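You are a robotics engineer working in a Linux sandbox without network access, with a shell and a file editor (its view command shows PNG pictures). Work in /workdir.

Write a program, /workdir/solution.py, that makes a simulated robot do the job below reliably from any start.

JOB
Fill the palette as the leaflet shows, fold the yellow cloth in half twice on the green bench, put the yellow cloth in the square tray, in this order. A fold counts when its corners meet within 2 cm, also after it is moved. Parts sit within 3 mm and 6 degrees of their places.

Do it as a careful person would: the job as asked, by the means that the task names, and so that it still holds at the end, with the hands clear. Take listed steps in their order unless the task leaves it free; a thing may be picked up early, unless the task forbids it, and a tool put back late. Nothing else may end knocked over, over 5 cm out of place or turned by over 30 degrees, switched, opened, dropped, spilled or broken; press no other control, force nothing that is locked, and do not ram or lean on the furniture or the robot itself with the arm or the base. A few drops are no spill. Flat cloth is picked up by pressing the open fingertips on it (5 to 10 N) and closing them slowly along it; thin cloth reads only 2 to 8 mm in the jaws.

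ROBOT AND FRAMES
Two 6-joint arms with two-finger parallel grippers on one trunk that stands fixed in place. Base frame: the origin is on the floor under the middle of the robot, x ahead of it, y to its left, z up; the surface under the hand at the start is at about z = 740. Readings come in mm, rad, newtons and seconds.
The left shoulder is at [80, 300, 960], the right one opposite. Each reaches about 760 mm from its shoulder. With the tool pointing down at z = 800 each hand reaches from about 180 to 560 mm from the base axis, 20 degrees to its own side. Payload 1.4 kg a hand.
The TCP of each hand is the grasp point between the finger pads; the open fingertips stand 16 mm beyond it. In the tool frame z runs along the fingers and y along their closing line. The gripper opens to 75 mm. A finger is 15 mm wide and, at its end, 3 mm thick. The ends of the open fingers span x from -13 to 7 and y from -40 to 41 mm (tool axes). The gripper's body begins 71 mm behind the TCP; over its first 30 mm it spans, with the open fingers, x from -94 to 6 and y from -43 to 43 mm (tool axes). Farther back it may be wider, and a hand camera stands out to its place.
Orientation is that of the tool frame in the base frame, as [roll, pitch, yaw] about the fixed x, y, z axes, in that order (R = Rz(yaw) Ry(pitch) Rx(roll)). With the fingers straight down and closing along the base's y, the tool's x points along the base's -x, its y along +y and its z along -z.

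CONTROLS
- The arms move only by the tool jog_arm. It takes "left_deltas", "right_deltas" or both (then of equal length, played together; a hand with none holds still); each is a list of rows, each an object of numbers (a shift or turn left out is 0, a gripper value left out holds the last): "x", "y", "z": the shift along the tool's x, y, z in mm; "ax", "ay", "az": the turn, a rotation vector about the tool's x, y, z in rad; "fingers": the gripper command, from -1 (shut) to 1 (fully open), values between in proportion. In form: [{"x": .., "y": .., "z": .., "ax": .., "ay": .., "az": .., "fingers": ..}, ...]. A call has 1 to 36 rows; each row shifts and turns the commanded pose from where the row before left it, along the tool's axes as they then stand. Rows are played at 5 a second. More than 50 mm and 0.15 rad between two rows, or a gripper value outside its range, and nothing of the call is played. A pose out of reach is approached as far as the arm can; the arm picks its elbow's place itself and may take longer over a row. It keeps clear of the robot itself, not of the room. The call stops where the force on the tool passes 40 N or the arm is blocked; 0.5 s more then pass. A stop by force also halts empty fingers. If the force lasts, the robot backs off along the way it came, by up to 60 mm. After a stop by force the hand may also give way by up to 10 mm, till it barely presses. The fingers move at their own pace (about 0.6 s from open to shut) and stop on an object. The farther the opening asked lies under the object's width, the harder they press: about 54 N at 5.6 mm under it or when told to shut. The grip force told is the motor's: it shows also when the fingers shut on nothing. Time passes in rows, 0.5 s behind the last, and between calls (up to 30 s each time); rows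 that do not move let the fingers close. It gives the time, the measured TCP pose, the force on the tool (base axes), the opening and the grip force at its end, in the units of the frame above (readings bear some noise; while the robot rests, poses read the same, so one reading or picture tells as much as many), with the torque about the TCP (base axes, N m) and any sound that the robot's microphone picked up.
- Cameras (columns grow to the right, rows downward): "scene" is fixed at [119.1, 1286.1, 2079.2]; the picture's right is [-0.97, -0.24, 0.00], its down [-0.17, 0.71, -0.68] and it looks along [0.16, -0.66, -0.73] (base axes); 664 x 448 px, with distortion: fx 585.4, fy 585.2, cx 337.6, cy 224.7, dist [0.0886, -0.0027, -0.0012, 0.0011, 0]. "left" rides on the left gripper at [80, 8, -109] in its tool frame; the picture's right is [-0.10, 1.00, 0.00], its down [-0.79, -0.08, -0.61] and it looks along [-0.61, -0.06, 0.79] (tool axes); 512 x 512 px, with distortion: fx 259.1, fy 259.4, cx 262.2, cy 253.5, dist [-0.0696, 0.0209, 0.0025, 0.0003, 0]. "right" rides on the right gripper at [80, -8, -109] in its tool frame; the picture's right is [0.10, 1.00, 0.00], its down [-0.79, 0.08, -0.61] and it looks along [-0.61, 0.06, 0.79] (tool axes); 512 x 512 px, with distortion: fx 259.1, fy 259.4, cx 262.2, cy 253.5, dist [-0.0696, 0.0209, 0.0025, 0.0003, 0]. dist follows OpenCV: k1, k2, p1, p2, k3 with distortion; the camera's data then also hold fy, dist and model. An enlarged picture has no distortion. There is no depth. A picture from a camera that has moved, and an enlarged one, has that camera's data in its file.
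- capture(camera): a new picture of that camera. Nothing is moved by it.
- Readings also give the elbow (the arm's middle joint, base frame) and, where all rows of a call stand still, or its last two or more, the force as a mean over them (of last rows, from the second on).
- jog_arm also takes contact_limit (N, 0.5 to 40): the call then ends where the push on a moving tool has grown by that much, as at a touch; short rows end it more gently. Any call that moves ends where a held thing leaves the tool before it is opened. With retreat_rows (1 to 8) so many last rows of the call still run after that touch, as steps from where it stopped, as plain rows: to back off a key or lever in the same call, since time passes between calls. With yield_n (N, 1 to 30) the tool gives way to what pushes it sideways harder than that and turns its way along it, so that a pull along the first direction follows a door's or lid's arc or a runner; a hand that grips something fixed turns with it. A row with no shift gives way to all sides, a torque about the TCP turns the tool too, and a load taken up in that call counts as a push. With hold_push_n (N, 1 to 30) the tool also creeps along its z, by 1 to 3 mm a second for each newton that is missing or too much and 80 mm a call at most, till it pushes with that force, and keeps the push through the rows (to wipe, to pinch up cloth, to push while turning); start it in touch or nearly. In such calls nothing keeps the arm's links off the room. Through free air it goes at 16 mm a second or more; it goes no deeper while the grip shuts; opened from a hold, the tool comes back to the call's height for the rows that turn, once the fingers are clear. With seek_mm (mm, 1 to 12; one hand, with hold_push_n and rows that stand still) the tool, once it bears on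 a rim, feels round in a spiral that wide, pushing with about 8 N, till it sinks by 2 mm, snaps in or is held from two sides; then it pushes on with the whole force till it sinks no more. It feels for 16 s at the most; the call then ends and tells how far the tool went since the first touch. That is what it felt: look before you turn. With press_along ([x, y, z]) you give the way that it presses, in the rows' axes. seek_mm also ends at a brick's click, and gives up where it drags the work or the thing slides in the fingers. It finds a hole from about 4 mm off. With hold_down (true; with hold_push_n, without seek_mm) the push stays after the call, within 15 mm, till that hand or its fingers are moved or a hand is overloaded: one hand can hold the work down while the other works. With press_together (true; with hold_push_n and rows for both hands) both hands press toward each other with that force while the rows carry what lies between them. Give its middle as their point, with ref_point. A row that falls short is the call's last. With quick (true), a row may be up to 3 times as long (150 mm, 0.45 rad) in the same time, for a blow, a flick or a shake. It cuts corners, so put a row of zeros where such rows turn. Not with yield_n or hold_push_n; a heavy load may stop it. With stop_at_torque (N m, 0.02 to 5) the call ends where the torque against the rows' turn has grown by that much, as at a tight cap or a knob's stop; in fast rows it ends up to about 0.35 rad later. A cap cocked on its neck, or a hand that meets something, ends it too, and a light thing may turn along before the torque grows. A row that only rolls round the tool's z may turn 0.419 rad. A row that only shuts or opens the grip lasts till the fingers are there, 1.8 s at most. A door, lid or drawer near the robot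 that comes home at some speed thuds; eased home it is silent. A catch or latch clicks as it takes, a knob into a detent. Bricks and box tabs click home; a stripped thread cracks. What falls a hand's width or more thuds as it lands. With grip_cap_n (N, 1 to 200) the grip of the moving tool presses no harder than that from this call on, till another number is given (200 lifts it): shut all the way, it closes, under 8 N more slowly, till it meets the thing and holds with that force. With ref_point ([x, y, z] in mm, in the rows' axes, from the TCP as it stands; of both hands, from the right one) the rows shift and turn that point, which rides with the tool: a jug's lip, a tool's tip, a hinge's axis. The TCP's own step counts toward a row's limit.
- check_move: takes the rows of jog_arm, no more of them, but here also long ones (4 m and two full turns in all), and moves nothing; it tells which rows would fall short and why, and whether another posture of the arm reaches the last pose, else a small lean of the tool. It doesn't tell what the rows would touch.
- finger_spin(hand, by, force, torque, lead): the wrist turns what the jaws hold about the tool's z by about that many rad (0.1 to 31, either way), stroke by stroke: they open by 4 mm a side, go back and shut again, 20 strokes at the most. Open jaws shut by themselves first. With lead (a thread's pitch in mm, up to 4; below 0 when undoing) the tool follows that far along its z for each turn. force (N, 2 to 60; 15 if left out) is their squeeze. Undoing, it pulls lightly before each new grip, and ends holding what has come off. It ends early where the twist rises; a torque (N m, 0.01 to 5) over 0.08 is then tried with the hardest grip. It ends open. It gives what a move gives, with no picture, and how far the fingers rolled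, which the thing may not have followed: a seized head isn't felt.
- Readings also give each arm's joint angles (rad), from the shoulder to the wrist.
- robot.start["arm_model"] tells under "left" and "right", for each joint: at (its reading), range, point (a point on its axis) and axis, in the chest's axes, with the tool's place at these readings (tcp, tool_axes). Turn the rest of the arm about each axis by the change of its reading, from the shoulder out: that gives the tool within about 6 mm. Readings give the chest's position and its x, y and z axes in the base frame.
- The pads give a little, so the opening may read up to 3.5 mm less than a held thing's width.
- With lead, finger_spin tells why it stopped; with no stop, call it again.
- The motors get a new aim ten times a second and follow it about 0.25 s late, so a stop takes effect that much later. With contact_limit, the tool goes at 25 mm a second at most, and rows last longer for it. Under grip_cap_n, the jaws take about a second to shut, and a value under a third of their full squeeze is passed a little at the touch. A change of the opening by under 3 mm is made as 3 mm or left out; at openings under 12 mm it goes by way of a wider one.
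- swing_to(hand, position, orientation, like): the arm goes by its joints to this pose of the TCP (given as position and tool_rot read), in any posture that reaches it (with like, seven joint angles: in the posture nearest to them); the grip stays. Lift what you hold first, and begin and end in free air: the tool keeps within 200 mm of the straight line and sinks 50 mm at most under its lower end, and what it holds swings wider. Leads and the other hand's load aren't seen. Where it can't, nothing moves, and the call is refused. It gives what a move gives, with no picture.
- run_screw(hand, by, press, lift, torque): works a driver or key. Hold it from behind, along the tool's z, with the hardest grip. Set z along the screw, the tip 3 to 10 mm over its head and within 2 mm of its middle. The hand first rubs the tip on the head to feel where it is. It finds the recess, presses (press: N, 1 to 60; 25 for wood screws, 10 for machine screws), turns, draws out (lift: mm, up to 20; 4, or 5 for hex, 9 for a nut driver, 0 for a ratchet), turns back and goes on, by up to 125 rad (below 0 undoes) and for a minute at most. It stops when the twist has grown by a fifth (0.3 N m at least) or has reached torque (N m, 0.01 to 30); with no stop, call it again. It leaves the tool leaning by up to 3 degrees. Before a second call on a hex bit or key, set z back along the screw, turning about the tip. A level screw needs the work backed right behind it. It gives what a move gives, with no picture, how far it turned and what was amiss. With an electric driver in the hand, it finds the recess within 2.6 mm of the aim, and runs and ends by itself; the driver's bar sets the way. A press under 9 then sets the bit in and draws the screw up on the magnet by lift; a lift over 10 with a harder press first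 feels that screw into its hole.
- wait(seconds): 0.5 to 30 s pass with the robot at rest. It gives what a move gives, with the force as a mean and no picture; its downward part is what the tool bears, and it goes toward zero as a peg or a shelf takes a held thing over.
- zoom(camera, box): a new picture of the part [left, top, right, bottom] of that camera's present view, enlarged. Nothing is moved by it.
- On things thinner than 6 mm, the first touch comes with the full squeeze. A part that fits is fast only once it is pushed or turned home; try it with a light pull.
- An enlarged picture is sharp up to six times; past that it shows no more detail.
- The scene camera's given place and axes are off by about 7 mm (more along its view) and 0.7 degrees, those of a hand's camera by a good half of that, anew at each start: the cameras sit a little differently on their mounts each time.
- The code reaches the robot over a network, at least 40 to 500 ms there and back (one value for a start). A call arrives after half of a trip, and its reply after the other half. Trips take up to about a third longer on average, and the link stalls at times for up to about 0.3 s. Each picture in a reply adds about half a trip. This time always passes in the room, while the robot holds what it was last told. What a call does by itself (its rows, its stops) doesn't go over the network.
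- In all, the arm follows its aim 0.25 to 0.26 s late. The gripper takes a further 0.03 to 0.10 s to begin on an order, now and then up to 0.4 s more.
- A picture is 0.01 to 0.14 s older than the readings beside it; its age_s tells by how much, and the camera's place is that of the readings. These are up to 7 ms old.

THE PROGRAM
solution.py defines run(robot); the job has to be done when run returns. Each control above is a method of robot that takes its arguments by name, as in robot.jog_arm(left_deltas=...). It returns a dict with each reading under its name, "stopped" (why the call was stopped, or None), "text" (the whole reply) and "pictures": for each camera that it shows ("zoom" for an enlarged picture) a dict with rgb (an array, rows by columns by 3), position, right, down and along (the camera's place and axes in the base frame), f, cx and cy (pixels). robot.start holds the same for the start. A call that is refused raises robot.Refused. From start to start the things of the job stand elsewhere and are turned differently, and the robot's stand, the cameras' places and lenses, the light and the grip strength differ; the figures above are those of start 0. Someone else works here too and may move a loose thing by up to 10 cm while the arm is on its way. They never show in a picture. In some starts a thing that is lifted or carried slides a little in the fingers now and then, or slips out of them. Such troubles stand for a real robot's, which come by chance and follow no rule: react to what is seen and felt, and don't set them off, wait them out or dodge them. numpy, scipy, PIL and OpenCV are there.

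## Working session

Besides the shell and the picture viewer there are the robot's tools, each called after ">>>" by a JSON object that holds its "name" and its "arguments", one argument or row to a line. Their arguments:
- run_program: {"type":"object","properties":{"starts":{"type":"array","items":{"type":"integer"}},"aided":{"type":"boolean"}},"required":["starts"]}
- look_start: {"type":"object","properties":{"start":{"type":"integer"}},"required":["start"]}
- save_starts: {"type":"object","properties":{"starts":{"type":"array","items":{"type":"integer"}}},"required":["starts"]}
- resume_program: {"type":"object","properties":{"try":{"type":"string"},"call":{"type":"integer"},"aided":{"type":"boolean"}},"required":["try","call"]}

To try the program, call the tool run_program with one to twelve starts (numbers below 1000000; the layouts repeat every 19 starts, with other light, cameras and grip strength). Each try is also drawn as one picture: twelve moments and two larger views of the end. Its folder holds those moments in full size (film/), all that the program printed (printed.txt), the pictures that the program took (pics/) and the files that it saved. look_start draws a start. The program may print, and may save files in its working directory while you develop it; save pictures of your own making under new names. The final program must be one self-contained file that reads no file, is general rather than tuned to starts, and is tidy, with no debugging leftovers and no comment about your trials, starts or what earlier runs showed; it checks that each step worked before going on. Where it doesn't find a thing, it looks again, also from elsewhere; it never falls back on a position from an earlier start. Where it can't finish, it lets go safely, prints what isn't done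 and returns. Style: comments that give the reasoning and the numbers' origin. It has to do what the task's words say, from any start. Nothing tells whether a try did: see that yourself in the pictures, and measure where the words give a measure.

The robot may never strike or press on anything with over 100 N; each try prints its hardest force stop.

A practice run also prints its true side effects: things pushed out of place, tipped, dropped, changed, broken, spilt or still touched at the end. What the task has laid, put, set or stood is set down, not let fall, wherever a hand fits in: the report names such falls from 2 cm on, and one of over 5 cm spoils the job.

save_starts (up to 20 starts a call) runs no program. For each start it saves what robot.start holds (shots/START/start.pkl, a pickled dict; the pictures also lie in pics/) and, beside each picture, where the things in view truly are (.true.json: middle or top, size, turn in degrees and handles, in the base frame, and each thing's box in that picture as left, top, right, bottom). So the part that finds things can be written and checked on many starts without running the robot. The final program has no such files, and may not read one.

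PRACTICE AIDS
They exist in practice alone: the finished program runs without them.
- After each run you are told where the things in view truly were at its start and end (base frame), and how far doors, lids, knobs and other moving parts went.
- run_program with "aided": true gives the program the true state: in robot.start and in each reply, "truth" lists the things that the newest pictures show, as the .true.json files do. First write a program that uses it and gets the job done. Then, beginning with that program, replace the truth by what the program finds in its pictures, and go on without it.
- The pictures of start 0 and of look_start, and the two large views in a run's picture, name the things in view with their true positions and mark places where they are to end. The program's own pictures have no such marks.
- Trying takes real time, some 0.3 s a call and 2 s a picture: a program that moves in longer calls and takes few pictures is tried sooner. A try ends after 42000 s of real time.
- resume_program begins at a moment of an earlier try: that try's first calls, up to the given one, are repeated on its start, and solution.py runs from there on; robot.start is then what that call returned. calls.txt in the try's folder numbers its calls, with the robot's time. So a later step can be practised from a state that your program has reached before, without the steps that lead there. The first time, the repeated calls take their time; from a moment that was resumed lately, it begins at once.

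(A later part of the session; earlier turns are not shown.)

>>> {"name": "run_program", "arguments": {
  "starts": [21,22,9,13,14,17,28,16,7,2,10,3],
  "aided": true
}}

```text
start 21: the program ran to its end; ended at 238 s after 177 calls; force stops 0; side effects: none; picture: runs/028_start21/film.png
truly, at the start (base frame, mm): china palette middle [308.0, 375.0, 748.0], turned -95.0 degrees; yellow paint pan middle [577.0, 383.0, 749.0], turned 132.0 degrees; orange paint pan middle [397.0, 215.0, 749.0], turned -163.0 degrees; red paint pan middle [500.0, 348.0, 758.0], turned 0.0 degrees; purple paint pan middle [479.0, 419.0, 758.0], turned -91.0 degrees; blue paint pan middle [472.0, 226.0, 749.0], turned -121.0 degrees; green paint pan middle [441.0, 356.0, 758.0], turned 65.0 degrees; brown paint pan middle [548.0, 498.0, 754.0], turned 169.0 degrees; black paint pan middle [314.0, 205.0, 749.0], turned 27.0 degrees; yellow cloth middle [431.0, 45.0, 760.0], its own corners [[369.0, 46.0, 741.0], [443.0, -25.0, 741.0], [477.0, -25.0, 741.0], [461.0, 190.0, 741.0]], 28% lying open; green bench top [600.0, 300.0, 740.0], turned -90.0 degrees; square tray top [325.0, -214.0, 745.0], turned -85.0 degrees; pan board middle [465.0, 380.0, 744.0], turned -90.0 degrees; square tray middle [325.0, -214.0, 755.0], turned -85.0 degrees
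truly, at the end (base frame, mm): china palette middle [308.0, 375.0, 748.0], turned -95.0 degrees; yellow paint pan middle [577.0, 383.0, 749.0], turned 132.0 degrees; orange paint pan middle [397.0, 215.0, 749.0], turned -163.0 degrees; red paint pan middle [500.0, 348.0, 758.0], turned 0.0 degrees; purple paint pan middle [479.0, 419.0, 758.0], turned -91.0 degrees; blue paint pan middle [472.0, 226.0, 749.0], turned -121.0 degrees; green paint pan middle [441.0, 356.0, 758.0], turned 65.0 degrees; brown paint pan middle [548.0, 498.0, 754.0], turned 169.0 degrees; black paint pan middle [314.0, 205.0, 749.0], turned 27.0 degrees; yellow cloth middle [354.0, -47.0, 755.0], its own corners [[289.0, -81.0, 742.0], [319.0, -94.0, 748.0], [313.0, -94.0, 746.0], [359.0, -136.0, 741.0]], 22% lying open; green bench top [600.0, 300.0, 740.0], turned -90.0 degrees; square tray top [324.0, -261.0, 745.0], turned -86.0 degrees; square tray middle [324.0, -261.0, 755.0], turned -86.0 degrees; pan board middle [465.0, 380.0, 744.0], turned -90.0 degrees
rounds 1 fold1 [16. 39.] call 138 1231
fold2 [ 6. 28. 33. 58. 62. 89.] call 177 1719
real 1719 237.8

start 22: the program ran to its end; ended at 459 s after 240 calls; force stops 0; side effects: none; picture: runs/028_start22/film.png
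truly, at the start (base frame, mm): china palette middle [309.0, 355.0, 748.0], turned -91.0 degrees; yellow paint pan middle [500.0, 411.0, 758.0], turned -90.0 degrees; orange paint pan middle [378.0, 204.0, 749.0], turned 113.0 degrees; red paint pan middle [500.0, 348.0, 758.0], turned 0.0 degrees; purple paint pan middle [437.0, 459.0, 758.0], turned -100.0 degrees; blue paint pan middle [539.0, 290.0, 757.0], turned 59.0 degrees; green paint pan middle [430.0, 411.0, 758.0], turned 0.0 degrees; brown paint pan middle [524.0, 524.0, 753.0], turned -38.0 degrees; black paint pan middle [412.0, 355.0, 758.0], turned -69.0 degrees; yellow cloth middle [451.0, 120.0, 758.0], its own corners [[390.0, 145.0, 741.0], [445.0, 54.0, 741.0], [492.0, 32.0, 741.0], [565.0, 212.0, 741.0]], 25% lying open; green bench top [600.0, 300.0, 740.0], turned -90.0 degrees; square tray top [329.0, -214.0, 745.0], turned -93.0 degrees; pan board middle [465.0, 380.0, 744.0], turned -90.0 degrees; square tray middle [329.0, -214.0, 755.0], turned -93.0 degrees; palette leaflet middle [746.0, 364.0, 873.0], turned -96.0 degrees
truly, at the end (base frame, mm): china palette middle [309.0, 355.0, 748.0], turned -91.0 degrees; yellow paint pan middle [500.0, 411.0, 758.0], turned -90.0 degrees; orange paint pan middle [378.0, 204.0, 749.0], turned 113.0 degrees; red paint pan middle [500.0, 348.0, 758.0], turned 0.0 degrees; purple paint pan middle [437.0, 459.0, 758.0], turned -100.0 degrees; blue paint pan middle [539.0, 290.0, 757.0], turned 59.0 degrees; green paint pan middle [430.0, 411.0, 758.0], turned 0.0 degrees; brown paint pan middle [524.0, 524.0, 753.0], turned -38.0 degrees; black paint pan middle [412.0, 355.0, 758.0], turned -69.0 degrees; yellow cloth middle [478.0, 44.0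, 745.0], its own corners [[309.0, -87.0, 744.0], [608.0, -122.0, 743.0], [612.0, 128.0, 746.0], [388.0, 193.0, 780.0]], 84% lying open; green bench top [600.0, 300.0, 740.0], turned -90.0 degrees; square tray top [328.0, -263.0, 745.0], turned -94.0 degrees; pan board middle [465.0, 380.0, 744.0], turned -90.0 degrees; palette leaflet middle [746.0, 364.0, 873.0], turned -96.0 degrees; square tray middle [328.0, -263.0, 755.0], turned -94.0 degrees
not flat
real 2891 459.0

start 9: the program ran to its end; ended at 222 s after 147 calls; force stops 0; side effects: none; picture: runs/028_start9/film.png
truly, at the start (base frame, mm): china palette middle [354.0, 339.0, 748.0], turned -90.0 degrees; yellow paint pan middle [645.0, 393.0, 749.0], turned -19.0 degrees; orange paint pan middle [433.0, 200.0, 749.0], turned -57.0 degrees; red paint pan middle [541.0, 381.0, 758.0], turned -19.0 degrees; purple paint pan middle [480.0, 474.0, 758.0], turned -90.0 degrees; blue paint pan middle [550.0, 285.0, 758.0], turned -90.0 degrees; green paint pan middle [502.0, 204.0, 749.0], turned -137.0 degrees; brown paint pan middle [569.0, 480.0, 758.0], turned -53.0 degrees; black paint pan middle [480.0, 348.0, 758.0], turned -90.0 degrees; yellow cloth middle [432.0, 95.0, 759.0], its own corners [[364.0, 108.0, 741.0], [425.0, 18.0, 741.0], [474.0, 13.0, 741.0], [548.0, 186.0, 743.0]], 24% lying open; green bench top [650.0, 300.0, 740.0], turned -90.0 degrees; square tray top [395.0, -236.0, 745.0], turned -99.0 degrees; pan board middle [515.0, 380.0, 744.0], turned -90.0 degrees; square tray middle [395.0, -236.0, 755.0], turned -99.0 degrees
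truly, at the end (base frame, mm): china palette middle [354.0, 339.0, 748.0], turned -90.0 degrees; yellow paint pan middle [645.0, 393.0, 749.0], turned -19.0 degrees; orange paint pan middle [433.0, 200.0, 749.0], turned -57.0 degrees; red paint pan middle [541.0, 381.0, 758.0], turned -19.0 degrees; purple paint pan middle [480.0, 474.0, 758.0], turned -90.0 degrees; blue paint pan middle [550.0, 285.0, 758.0], turned -90.0 degrees; green paint pan middle [502.0, 204.0, 749.0], turned -137.0 degrees; brown paint pan middle [569.0, 480.0, 758.0], turned -53.0 degrees; black paint pan middle [480.0, 348.0, 758.0], turned -90.0 degrees; yellow cloth middle [356.0, 14.0, 746.0], its own corners [[312.0, 152.0, 750.0], [333.0, -107.0, 761.0], [344.0, -116.0, 762.0], [294.0, 154.0, 741.0]], 43% lying open; green bench top [650.0, 300.0, 740.0], turned -90.0 degrees; square tray top [395.0, -236.0, 745.0], turned -99.0 degrees; square tray middle [395.0, -236.0, 755.0], turned -99.0 degrees; pan board middle [515.0, 380.0, 744.0], turned -90.0 degrees
rounds 2 fold1 [14. 20.] call 143 1660
EXC Disturbed("the cloth isn't where it was") [('main', 2229), ('fold_again', 2038), ('plough', 2019)]
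real 1679 221.9

start 13: the program ran to its end; ended at 340 s after 242 calls; force stops 1, the hardest at 40 N; side effects: quay tray was pushed out of place; quay cloth is still touched; picture: runs/028_start13/film.png
truly, at the start (base frame, mm): china palette middle [255.0, 420.0, 748.0], turned -90.0 degrees; yellow paint pan middle [546.0, 397.0, 749.0], turned -39.0 degrees; orange paint pan middle [370.0, 258.0, 749.0], turned -64.0 degrees; red paint pan middle [481.0, 353.0, 758.0], turned 84.0 degrees; purple paint pan middle [380.0, 524.0, 758.0], turned -90.0 degrees; blue paint pan middle [437.0, 274.0, 749.0], turned 174.0 degrees; green paint pan middle [389.0, 447.0, 758.0], turned 32.0 degrees; brown paint pan middle [450.0, 524.0, 758.0], turned -90.0 degrees; black paint pan middle [306.0, 261.0, 749.0], turned 117.0 degrees; yellow cloth middle [414.0, 134.0, 762.0], its own corners [[350.0, 165.0, 741.0], [386.0, 59.0, 741.0], [440.0, 40.0, 741.0], [502.0, 245.0, 741.0]], 27% lying open; green bench top [550.0, 350.0, 740.0], turned -90.0 degrees; square tray top [283.0, -150.0, 745.0], turned -87.0 degrees; square tray middle [283.0, -150.0, 755.0], turned -87.0 degrees; pan board middle [415.0, 430.0, 744.0], turned -90.0 degrees
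truly, at the end (base frame, mm): china palette middle [255.0, 420.0, 748.0], turned -90.0 degrees; yellow paint pan middle [546.0, 397.0, 749.0], turned -39.0 degrees; orange paint pan middle [370.0, 258.0, 749.0], turned -64.0 degrees; red paint pan middle [481.0, 353.0, 758.0], turned 84.0 degrees; purple paint pan middle [380.0, 524.0, 758.0], turned -90.0 degrees; blue paint pan middle [437.0, 274.0, 749.0], turned 174.0 degrees; green paint pan middle [389.0, 447.0, 758.0], turned 32.0 degrees; brown paint pan middle [450.0, 524.0, 758.0], turned -90.0 degrees; black paint pan middle [306.0, 261.0, 749.0], turned 117.0 degrees; yellow cloth middle [398.0, 29.0, 762.0], its own corners [[359.0, -64.0, 741.0], [348.0, 15.0, 773.0], [357.0, 38.0, 743.0], [380.0, -10.0, 741.0]], 23% lying open; green bench top [550.0, 350.0, 740.0], turned -90.0 degrees; square tray top [284.0, -213.0, 745.0], turned -88.0 degrees; square tray middle [284.0, -213.0, 755.0], turned -88.0 degrees; pan board middle [415.0, 430.0, 744.0], turned -90.0 degrees
rounds 3 fold1 [ 5. 11.] call 218 2202
EXC TypeError("unsupported operand type(s) for +: 'NoneType' and 'list'") [('main', 2229), ('fold_again', 2053)]
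real 2497 339.6

start 14: the program ran to its end; ended at 216 s after 149 calls; force stops 0; side effects: none; picture: runs/028_start14/film.png
truly, at the start (base frame, mm): china palette middle [305.0, 358.0, 748.0], turned -90.0 degrees; yellow paint pan middle [477.0, 335.0, 758.0], turned -20.0 degrees; orange paint pan middle [409.0, 321.0, 758.0], turned -132.0 degrees; red paint pan middle [595.0, 449.0, 749.0], turned -150.0 degrees; purple paint pan middle [403.0, 521.0, 758.0], turned -8.0 degrees; blue paint pan middle [503.0, 401.0, 758.0], turned 39.0 degrees; green paint pan middle [436.0, 452.0, 758.0], turned -143.0 degrees; brown paint pan middle [500.0, 524.0, 758.0], turned -90.0 degrees; black paint pan middle [434.0, 251.0, 749.0], turned -42.0 degrees; yellow cloth middle [472.0, 133.0, 760.0], its own corners [[409.0, 143.0, 741.0], [489.0, 73.0, 741.0], [540.0, 74.0, 741.0], [497.0, 280.0, 742.0]], 28% lying open; green bench top [600.0, 350.0, 740.0], turned -90.0 degrees; square tray top [352.0, -205.0, 745.0], turned -82.0 degrees; pan board middle [465.0, 430.0, 744.0], turned -90.0 degrees; square tray middle [352.0, -205.0, 755.0], turned -82.0 degrees
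truly, at the end (base frame, mm): china palette middle [305.0, 358.0, 748.0], turned -90.0 degrees; yellow paint pan middle [477.0, 335.0, 758.0], turned -20.0 degrees; orange paint pan middle [409.0, 321.0, 758.0], turned -132.0 degrees; red paint pan middle [595.0, 449.0, 749.0], turned -150.0 degrees; purple paint pan middle [403.0, 521.0, 758.0], turned -8.0 degrees; blue paint pan middle [503.0, 401.0, 758.0], turned 39.0 degrees; green paint pan middle [436.0, 452.0, 758.0], turned -143.0 degrees; brown paint pan middle [500.0, 524.0, 758.0], turned -90.0 degrees; black paint pan middle [434.0, 251.0, 749.0], turned -42.0 degrees; yellow cloth middle [558.0, 44.0, 758.0], its own corners [[534.0, 20.0, 741.0], [585.0, -68.0, 741.0], [546.0, -14.0, 741.0], [562.0, 237.0, 741.0]], 32% lying open; green bench top [600.0, 350.0, 740.0], turned -90.0 degrees; square tray top [352.0, -205.0, 745.0], turned -82.0 degrees; pan board middle [465.0, 430.0, 744.0], turned -90.0 degrees; palette leaflet middle [797.0, 403.0, 873.0], turned -75.0 degrees; square tray middle [352.0, -205.0, 755.0], turned -82.0 degrees
not flat
real 1404 215.9

start 17: the program ran to its end; ended at 208 s after 163 calls; force stops 0; side effects: none; picture: runs/028_start17/film.png
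truly, at the start (base frame, mm): china palette middle [309.0, 359.0, 748.0], turned -91.0 degrees; yellow paint pan middle [580.0, 375.0, 749.0], turned -27.0 degrees; orange paint pan middle [412.0, 269.0, 758.0], turned -54.0 degrees; red paint pan middle [497.0, 315.0, 758.0], turned 63.0 degrees; purple paint pan middle [452.0, 475.0, 758.0], turned -3.0 degrees; blue paint pan middle [514.0, 245.0, 754.0], turned -35.0 degrees; green paint pan middle [430.0, 411.0, 758.0], turned 0.0 degrees; brown paint pan middle [518.0, 493.0, 758.0], turned 167.0 degrees; black paint pan middle [412.0, 319.0, 758.0], turned -81.0 degrees; yellow cloth middle [447.0, 95.0, 759.0], its own corners [[380.0, 107.0, 741.0], [446.0, 21.0, 741.0], [498.0, 16.0, 741.0], [501.0, 206.0, 755.0]], 24% lying open; green bench top [600.0, 300.0, 740.0], turned -90.0 degrees; square tray top [351.0, -249.0, 745.0], turned -79.0 degrees; pan board middle [465.0, 380.0, 744.0], turned -90.0 degrees; square tray middle [351.0, -249.0, 755.0], turned -79.0 degrees; palette leaflet middle [754.0, 392.0, 873.0], turned -83.0 degrees
truly, at the end (base frame, mm): china palette middle [309.0, 359.0, 748.0], turned -91.0 degrees; yellow paint pan middle [580.0, 375.0, 749.0], turned -27.0 degrees; orange paint pan middle [412.0, 269.0, 758.0], turned -54.0 degrees; red paint pan middle [497.0, 315.0, 758.0], turned 63.0 degrees; purple paint pan middle [452.0, 475.0, 758.0], turned -3.0 degrees; blue paint pan middle [514.0, 245.0, 754.0], turned -35.0 degrees; green paint pan middle [430.0, 411.0, 758.0], turned 0.0 degrees; brown paint pan middle [518.0, 493.0, 758.0], turned 167.0 degrees; black paint pan middle [412.0, 319.0, 758.0], turned -81.0 degrees; yellow cloth middle [373.0, 8.0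, 752.0], its own corners [[315.0, -51.0, 741.0], [317.0, -41.0, 748.0], [336.0, -20.0, 757.0], [331.0, -90.0, 746.0]], 24% lying open; green bench top [600.0, 300.0, 740.0], turned -90.0 degrees; square tray middle [351.0, -249.0, 755.0], turned -79.0 degrees; pan board middle [465.0, 380.0, 744.0], turned -90.0 degrees
rounds 1 fold1 [13. 19.] call 117 1197
fold2 [12. 30. 41. 42. 51. 71.] call 158 1706
EXC Disturbed("the cloth isn't where it was") [('main', 2232), ('put_in_tray', 2075), ('plough', 2019)]
real 1725 207.6

start 28: the program ran to its end; ended at 381 s after 211 calls; force stops 0; side effects: quay tray was pushed out of place; picture: runs/028_start28/film.png
truly, at the start (base frame, mm): china palette middle [354.0, 339.0, 748.0], turned -90.0 degrees; yellow paint pan middle [645.0, 393.0, 749.0], turned -19.0 degrees; orange paint pan middle [433.0, 200.0, 749.0], turned -57.0 degrees; red paint pan middle [541.0, 381.0, 758.0], turned -19.0 degrees; purple paint pan middle [480.0, 474.0, 758.0], turned -90.0 degrees; blue paint pan middle [550.0, 285.0, 758.0], turned -90.0 degrees; green paint pan middle [502.0, 204.0, 749.0], turned -137.0 degrees; brown paint pan middle [569.0, 480.0, 758.0], turned -53.0 degrees; black paint pan middle [480.0, 348.0, 758.0], turned -90.0 degrees; yellow cloth middle [432.0, 95.0, 759.0], its own corners [[364.0, 108.0, 741.0], [425.0, 18.0, 741.0], [474.0, 13.0, 741.0], [548.0, 186.0, 743.0]], 24% lying open; green bench top [650.0, 300.0, 740.0], turned -90.0 degrees; square tray top [395.0, -236.0, 745.0], turned -99.0 degrees; pan board middle [515.0, 380.0, 744.0], turned -90.0 degrees; square tray middle [395.0, -236.0, 755.0], turned -99.0 degrees
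truly, at the end (base frame, mm): china palette middle [354.0, 339.0, 748.0], turned -90.0 degrees; yellow paint pan middle [645.0, 393.0, 749.0], turned -19.0 degrees; orange paint pan middle [433.0, 200.0, 749.0], turned -57.0 degrees; red paint pan middle [541.0, 381.0, 758.0], turned -19.0 degrees; purple paint pan middle [480.0, 474.0, 758.0], turned -90.0 degrees; blue paint pan middle [550.0, 285.0, 758.0], turned -90.0 degrees; green paint pan middle [502.0, 204.0, 749.0], turned -137.0 degrees; brown paint pan middle [569.0, 480.0, 758.0], turned -53.0 degrees; black paint pan middle [480.0, 348.0, 758.0], turned -90.0 degrees; yellow cloth middle [398.0, -28.0, 753.0], its own corners [[332.0, -78.0, 741.0], [377.0, -72.0, 773.0], [325.0, -73.0, 766.0], [359.0, -89.0, 743.0]], 23% lying open; green bench top [650.0, 300.0, 740.0], turned -90.0 degrees; square tray top [473.0, -166.0, 748.0], turned -89.0 degrees; square tray middle [473.0, -167.0, 758.0], turned -89.0 degrees; pan board middle [515.0, 380.0, 744.0], turned -90.0 degrees
rounds 1 fold1 [16. 48.] call 168 1884
fold2 [26. 29. 39. 44. 52. 56.] call 206 2383
EXC Disturbed("the cloth isn't where it was") [('main', 2232), ('put_in_tray', 2070), ('plough', 2019)]
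real 2401 380.4

start 16: the program ran to its end; ended at 345 s after 197 calls; force stops 0; side effects: quay tray was pushed out of place; picture: runs/028_start16/film.png
truly, at the start (base frame, mm): china palette middle [355.0, 309.0, 748.0], turned -91.0 degrees; yellow paint pan middle [643.0, 360.0, 749.0], turned 142.0 degrees; orange paint pan middle [454.0, 265.0, 758.0], turned -107.0 degrees; red paint pan middle [525.0, 361.0, 758.0], turned -42.0 degrees; purple paint pan middle [473.0, 458.0, 758.0], turned -123.0 degrees; blue paint pan middle [543.0, 240.0, 758.0], turned -95.0 degrees; green paint pan middle [520.0, 179.0, 749.0], turned 113.0 degrees; brown paint pan middle [563.0, 464.0, 755.0], turned 175.0 degrees; black paint pan middle [448.0, 165.0, 749.0], turned 49.0 degrees; yellow cloth middle [425.0, -11.0, 760.0], its own corners [[358.0, 8.0, 741.0], [421.0, -82.0, 741.0], [465.0, -92.0, 741.0], [516.0, 102.0, 744.0]], 23% lying open; green bench top [650.0, 250.0, 740.0], turned -90.0 degrees; square tray top [412.0, -235.0, 745.0], turned -93.0 degrees; pan board middle [516.0, 337.0, 744.0], turned -95.0 degrees; square tray middle [412.0, -235.0, 755.0], turned -93.0 degrees
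truly, at the end (base frame, mm): china palette middle [355.0, 309.0, 748.0], turned -91.0 degrees; yellow paint pan middle [643.0, 360.0, 749.0], turned 142.0 degrees; orange paint pan middle [454.0, 265.0, 758.0], turned -107.0 degrees; red paint pan middle [525.0, 361.0, 758.0], turned -42.0 degrees; purple paint pan middle [473.0, 458.0, 758.0], turned -123.0 degrees; blue paint pan middle [543.0, 240.0, 758.0], turned -95.0 degrees; green paint pan middle [520.0, 179.0, 749.0], turned 113.0 degrees; brown paint pan middle [563.0, 464.0, 755.0], turned 175.0 degrees; black paint pan middle [448.0, 165.0, 749.0], turned 49.0 degrees; yellow cloth middle [398.0, -57.0, 748.0], its own corners [[278.0, 112.0, 752.0], [324.0, -100.0, 748.0], [422.0, -187.0, 741.0], [576.0, 42.0, 741.0]], 70% lying open; green bench top [650.0, 250.0, 740.0], turned -90.0 degrees; square tray top [414.0, -311.0, 745.0], turned -93.0 degrees; square tray middle [414.0, -311.0, 755.0], turned -93.0 degrees; pan board middle [516.0, 337.0, 744.0], turned -95.0 degrees
not flat
real 2784 344.8

start 7: the program ran to its end; ended at 413 s after 261 calls; force stops 0; side effects: none; picture: runs/028_start7/film.png
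truly, at the start (base frame, mm): china palette middle [255.0, 320.0, 748.0], turned -90.0 degrees; yellow paint pan middle [425.0, 325.0, 758.0], turned -51.0 degrees; orange paint pan middle [317.0, 171.0, 749.0], turned -30.0 degrees; red paint pan middle [441.0, 168.0, 749.0], turned -30.0 degrees; purple paint pan middle [347.0, 429.0, 758.0], turned 177.0 degrees; blue paint pan middle [531.0, 336.0, 749.0], turned 86.0 degrees; green paint pan middle [367.0, 355.0, 758.0], turned 16.0 degrees; brown paint pan middle [484.0, 436.0, 758.0], turned -150.0 degrees; black paint pan middle [384.0, 149.0, 749.0], turned -83.0 degrees; yellow cloth middle [395.0, 17.0, 760.0], its own corners [[338.0, 48.0, 741.0], [375.0, -58.0, 741.0], [427.0, -63.0, 742.0], [515.0, 122.0, 741.0]], 28% lying open; green bench top [550.0, 250.0, 740.0], turned -90.0 degrees; square tray top [301.0, -227.0, 745.0], turned -81.0 degrees; square tray middle [301.0, -227.0, 755.0], turned -81.0 degrees; pan board middle [413.0, 334.0, 744.0], turned -91.0 degrees
truly, at the end (base frame, mm): china palette middle [255.0, 320.0, 748.0], turned -90.0 degrees; yellow paint pan middle [287.0, 397.0, 757.0], turned -90.0 degrees; orange paint pan middle [288.0, 363.0, 757.0], turned -90.0 degrees; red paint pan middle [288.0, 329.0, 757.0], turned -90.0 degrees; purple paint pan middle [288.0, 295.0, 757.0], turned 90.0 degrees; blue paint pan middle [224.0, 397.0, 757.0], turned 90.0 degrees; green paint pan middle [223.0, 363.0, 757.0], turned -90.0 degrees; brown paint pan middle [224.0, 329.0, 757.0], turned 90.0 degrees; black paint pan middle [223.0, 295.0, 757.0], turned -90.0 degrees; yellow cloth middle [395.0, 17.0, 760.0], its own corners [[338.0, 48.0, 741.0], [375.0, -58.0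, 741.0], [427.0, -63.0, 742.0], [515.0, 122.0, 741.0]], 28% lying open; square tray top [301.0, -227.0, 745.0], turned -81.0 degrees; pan board middle [413.0, 334.0, 744.0], turned -91.0 degrees; square tray middle [301.0, -227.0, 755.0], turned -81.0 degrees; palette leaflet middle [720.0, 333.0, 873.0], turned -94.0 degrees
pans ok 406 1606
real 1606 406.4

start 2: the program ran to its end; ended at 363 s after 280 calls; force stops 0; side effects: none; picture: runs/028_start2/film.png
truly, at the start (base frame, mm): china palette middle [308.0, 375.0, 748.0], turned -95.0 degrees; yellow paint pan middle [577.0, 383.0, 749.0], turned 132.0 degrees; orange paint pan middle [397.0, 215.0, 749.0], turned -163.0 degrees; red paint pan middle [500.0, 348.0, 758.0], turned 0.0 degrees; purple paint pan middle [479.0, 419.0, 758.0], turned -91.0 degrees; blue paint pan middle [472.0, 226.0, 749.0], turned -121.0 degrees; green paint pan middle [441.0, 356.0, 758.0], turned 65.0 degrees; brown paint pan middle [548.0, 498.0, 754.0], turned 169.0 degrees; black paint pan middle [314.0, 205.0, 749.0], turned 27.0 degrees; yellow cloth middle [431.0, 45.0, 760.0], its own corners [[369.0, 46.0, 741.0], [443.0, -25.0, 741.0], [477.0, -25.0, 741.0], [461.0, 190.0, 741.0]], 28% lying open; green bench top [600.0, 300.0, 740.0], turned -90.0 degrees; square tray top [325.0, -214.0, 745.0], turned -85.0 degrees; square tray middle [325.0, -214.0, 755.0], turned -85.0 degrees; pan board middle [465.0, 380.0, 744.0], turned -90.0 degrees
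truly, at the end (base frame, mm): china palette middle [308.0, 375.0, 748.0], turned -95.0 degrees; yellow paint pan middle [347.0, 449.0, 757.0], turned -95.0 degrees; orange paint pan middle [344.0, 415.0, 757.0], turned -95.0 degrees; red paint pan middle [341.0, 381.0, 757.0], turned 85.0 degrees; purple paint pan middle [337.0, 347.0, 757.0], turned -95.0 degrees; blue paint pan middle [283.0, 455.0, 757.0], turned -95.0 degrees; green paint pan middle [279.0, 421.0, 757.0], turned 85.0 degrees; brown paint pan middle [276.0, 387.0, 757.0], turned -95.0 degrees; black paint pan middle [273.0, 354.0, 757.0], turned -95.0 degrees; yellow cloth middle [431.0, 45.0, 760.0], its own corners [[369.0, 46.0, 741.0], [443.0, -25.0, 741.0], [477.0, -25.0, 741.0], [461.0, 190.0, 741.0]], 28% lying open; green bench top [600.0, 300.0, 740.0], turned -90.0 degrees; square tray top [325.0, -214.0, 745.0], turned -85.0 degrees; pan board middle [465.0, 380.0, 744.0], turned -90.0 degrees; square tray middle [325.0, -214.0, 755.0], turned -85.0 degrees
pans ok 358 1557
real 1557 358.5

start 10: the program ran to its end; ended at 459 s after 353 calls; force stops 0; side effects: none; picture: runs/028_start10/film.png
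truly, at the start (base frame, mm): china palette middle [360.0, 318.0, 748.0], turned -90.0 degrees; yellow paint pan middle [613.0, 333.0, 753.0], turned -176.0 degrees; orange paint pan middle [447.0, 168.0, 749.0], turned -30.0 degrees; red paint pan middle [640.0, 296.0, 749.0], turned 178.0 degrees; purple paint pan middle [573.0, 380.0, 758.0], turned 86.0 degrees; blue paint pan middle [591.0, 165.0, 749.0], turned -60.0 degrees; green paint pan middle [516.0, 146.0, 749.0], turned 19.0 degrees; brown paint pan middle [479.0, 460.0, 755.0], turned 32.0 degrees; black paint pan middle [474.0, 332.0, 758.0], turned -102.0 degrees; yellow cloth middle [508.0, -8.0, 766.0], its own corners [[425.0, -3.0, 741.0], [488.0, -82.0, 741.0], [539.0, -84.0, 741.0], [587.0, 113.0, 741.0]], 24% lying open; green bench top [650.0, 250.0, 740.0], turned -90.0 degrees; square tray top [422.0, -273.0, 745.0], turned -86.0 degrees; square tray middle [422.0, -273.0, 755.0], turned -86.0 degrees
truly, at the end (base frame, mm): china palette middle [360.0, 318.0, 748.0], turned -90.0 degrees; yellow paint pan middle [393.0, 394.0, 757.0], turned 90.0 degrees; orange paint pan middle [393.0, 360.0, 757.0], turned -90.0 degrees; red paint pan middle [392.0, 326.0, 757.0], turned 90.0 degrees; purple paint pan middle [393.0, 292.0, 757.0], turned 90.0 degrees; blue paint pan middle [328.0, 394.0, 757.0], turned 90.0 degrees; green paint pan middle [329.0, 361.0, 757.0], turned -90.0 degrees; brown paint pan middle [329.0, 326.0, 757.0], turned -90.0 degrees; black paint pan middle [328.0, 293.0, 757.0], turned 90.0 degrees; yellow cloth middle [508.0, -8.0, 766.0], its own corners [[425.0, -3.0, 741.0], [488.0, -82.0, 741.0], [539.0, -84.0, 741.0], [587.0, 113.0, 741.0]], 24% lying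 open; green bench top [650.0, 250.0, 740.0], turned -90.0 degrees; square tray top [422.0, -273.0, 745.0], turned -86.0 degrees; pan board middle [515.0, 330.0, 744.0], turned -90.0 degrees; square tray middle [422.0, -273.0, 755.0], turned -86.0 degrees; palette leaflet middle [845.0, 265.0, 873.0], turned -108.0 degrees
pans ok 456 1787
real 1787 455.8

start 3: the program ran to its end; ended at 435 s after 323 calls; force stops 0; side effects: none; picture: runs/028_start3/film.png
truly, at the start (base frame, mm): china palette middle [309.0, 355.0, 748.0], turned -91.0 degrees; yellow paint pan middle [500.0, 411.0, 758.0], turned -90.0 degrees; orange paint pan middle [378.0, 204.0, 749.0], turned 113.0 degrees; red paint pan middle [500.0, 348.0, 758.0], turned 0.0 degrees; purple paint pan middle [437.0, 459.0, 758.0], turned -100.0 degrees; blue paint pan middle [539.0, 290.0, 757.0], turned 59.0 degrees; green paint pan middle [430.0, 411.0, 758.0], turned 0.0 degrees; brown paint pan middle [524.0, 524.0, 753.0], turned -38.0 degrees; black paint pan middle [412.0, 355.0, 758.0], turned -69.0 degrees; yellow cloth middle [451.0, 120.0, 758.0], its own corners [[390.0, 145.0, 741.0], [445.0, 54.0, 741.0], [492.0, 32.0, 741.0], [565.0, 212.0, 741.0]], 25% lying open; green bench top [600.0, 300.0, 740.0], turned -90.0 degrees; square tray top [329.0, -214.0, 745.0], turned -93.0 degrees; pan board middle [465.0, 380.0, 744.0], turned -90.0 degrees; square tray middle [329.0, -214.0, 755.0], turned -93.0 degrees
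truly, at the end (base frame, mm): china palette middle [309.0, 355.0, 748.0], turned -91.0 degrees; yellow paint pan middle [343.0, 432.0, 757.0], turned -91.0 degrees; orange paint pan middle [341.0, 398.0, 757.0], turned 89.0 degrees; red paint pan middle [341.0, 364.0, 757.0], turned -91.0 degrees; purple paint pan middle [341.0, 330.0, 757.0], turned 89.0 degrees; blue paint pan middle [278.0, 433.0, 757.0], turned 89.0 degrees; green paint pan middle [277.0, 399.0, 757.0], turned 89.0 degrees; brown paint pan middle [277.0, 365.0, 757.0], turned -91.0 degrees; black paint pan middle [276.0, 331.0, 757.0], turned -91.0 degrees; yellow cloth middle [451.0, 120.0, 758.0], its own corners [[390.0, 145.0, 741.0], [445.0, 54.0, 741.0], [492.0, 32.0, 741.0], [565.0, 212.0, 741.0]], 25% lying open; green bench top [600.0, 300.0, 740.0], turned -90.0 degrees; square tray top [329.0, -214.0, 745.0], turned -93.0 degrees; pan board middle [465.0, 380.0, 744.0], turned -90.0 degrees; palette leaflet middle [746.0, 364.0, 873.0], turned -96.0 degrees; square tray middle [329.0, -214.0, 755.0], turned -93.0 degrees
pans ok 431 1721
real 1721 430.7
```

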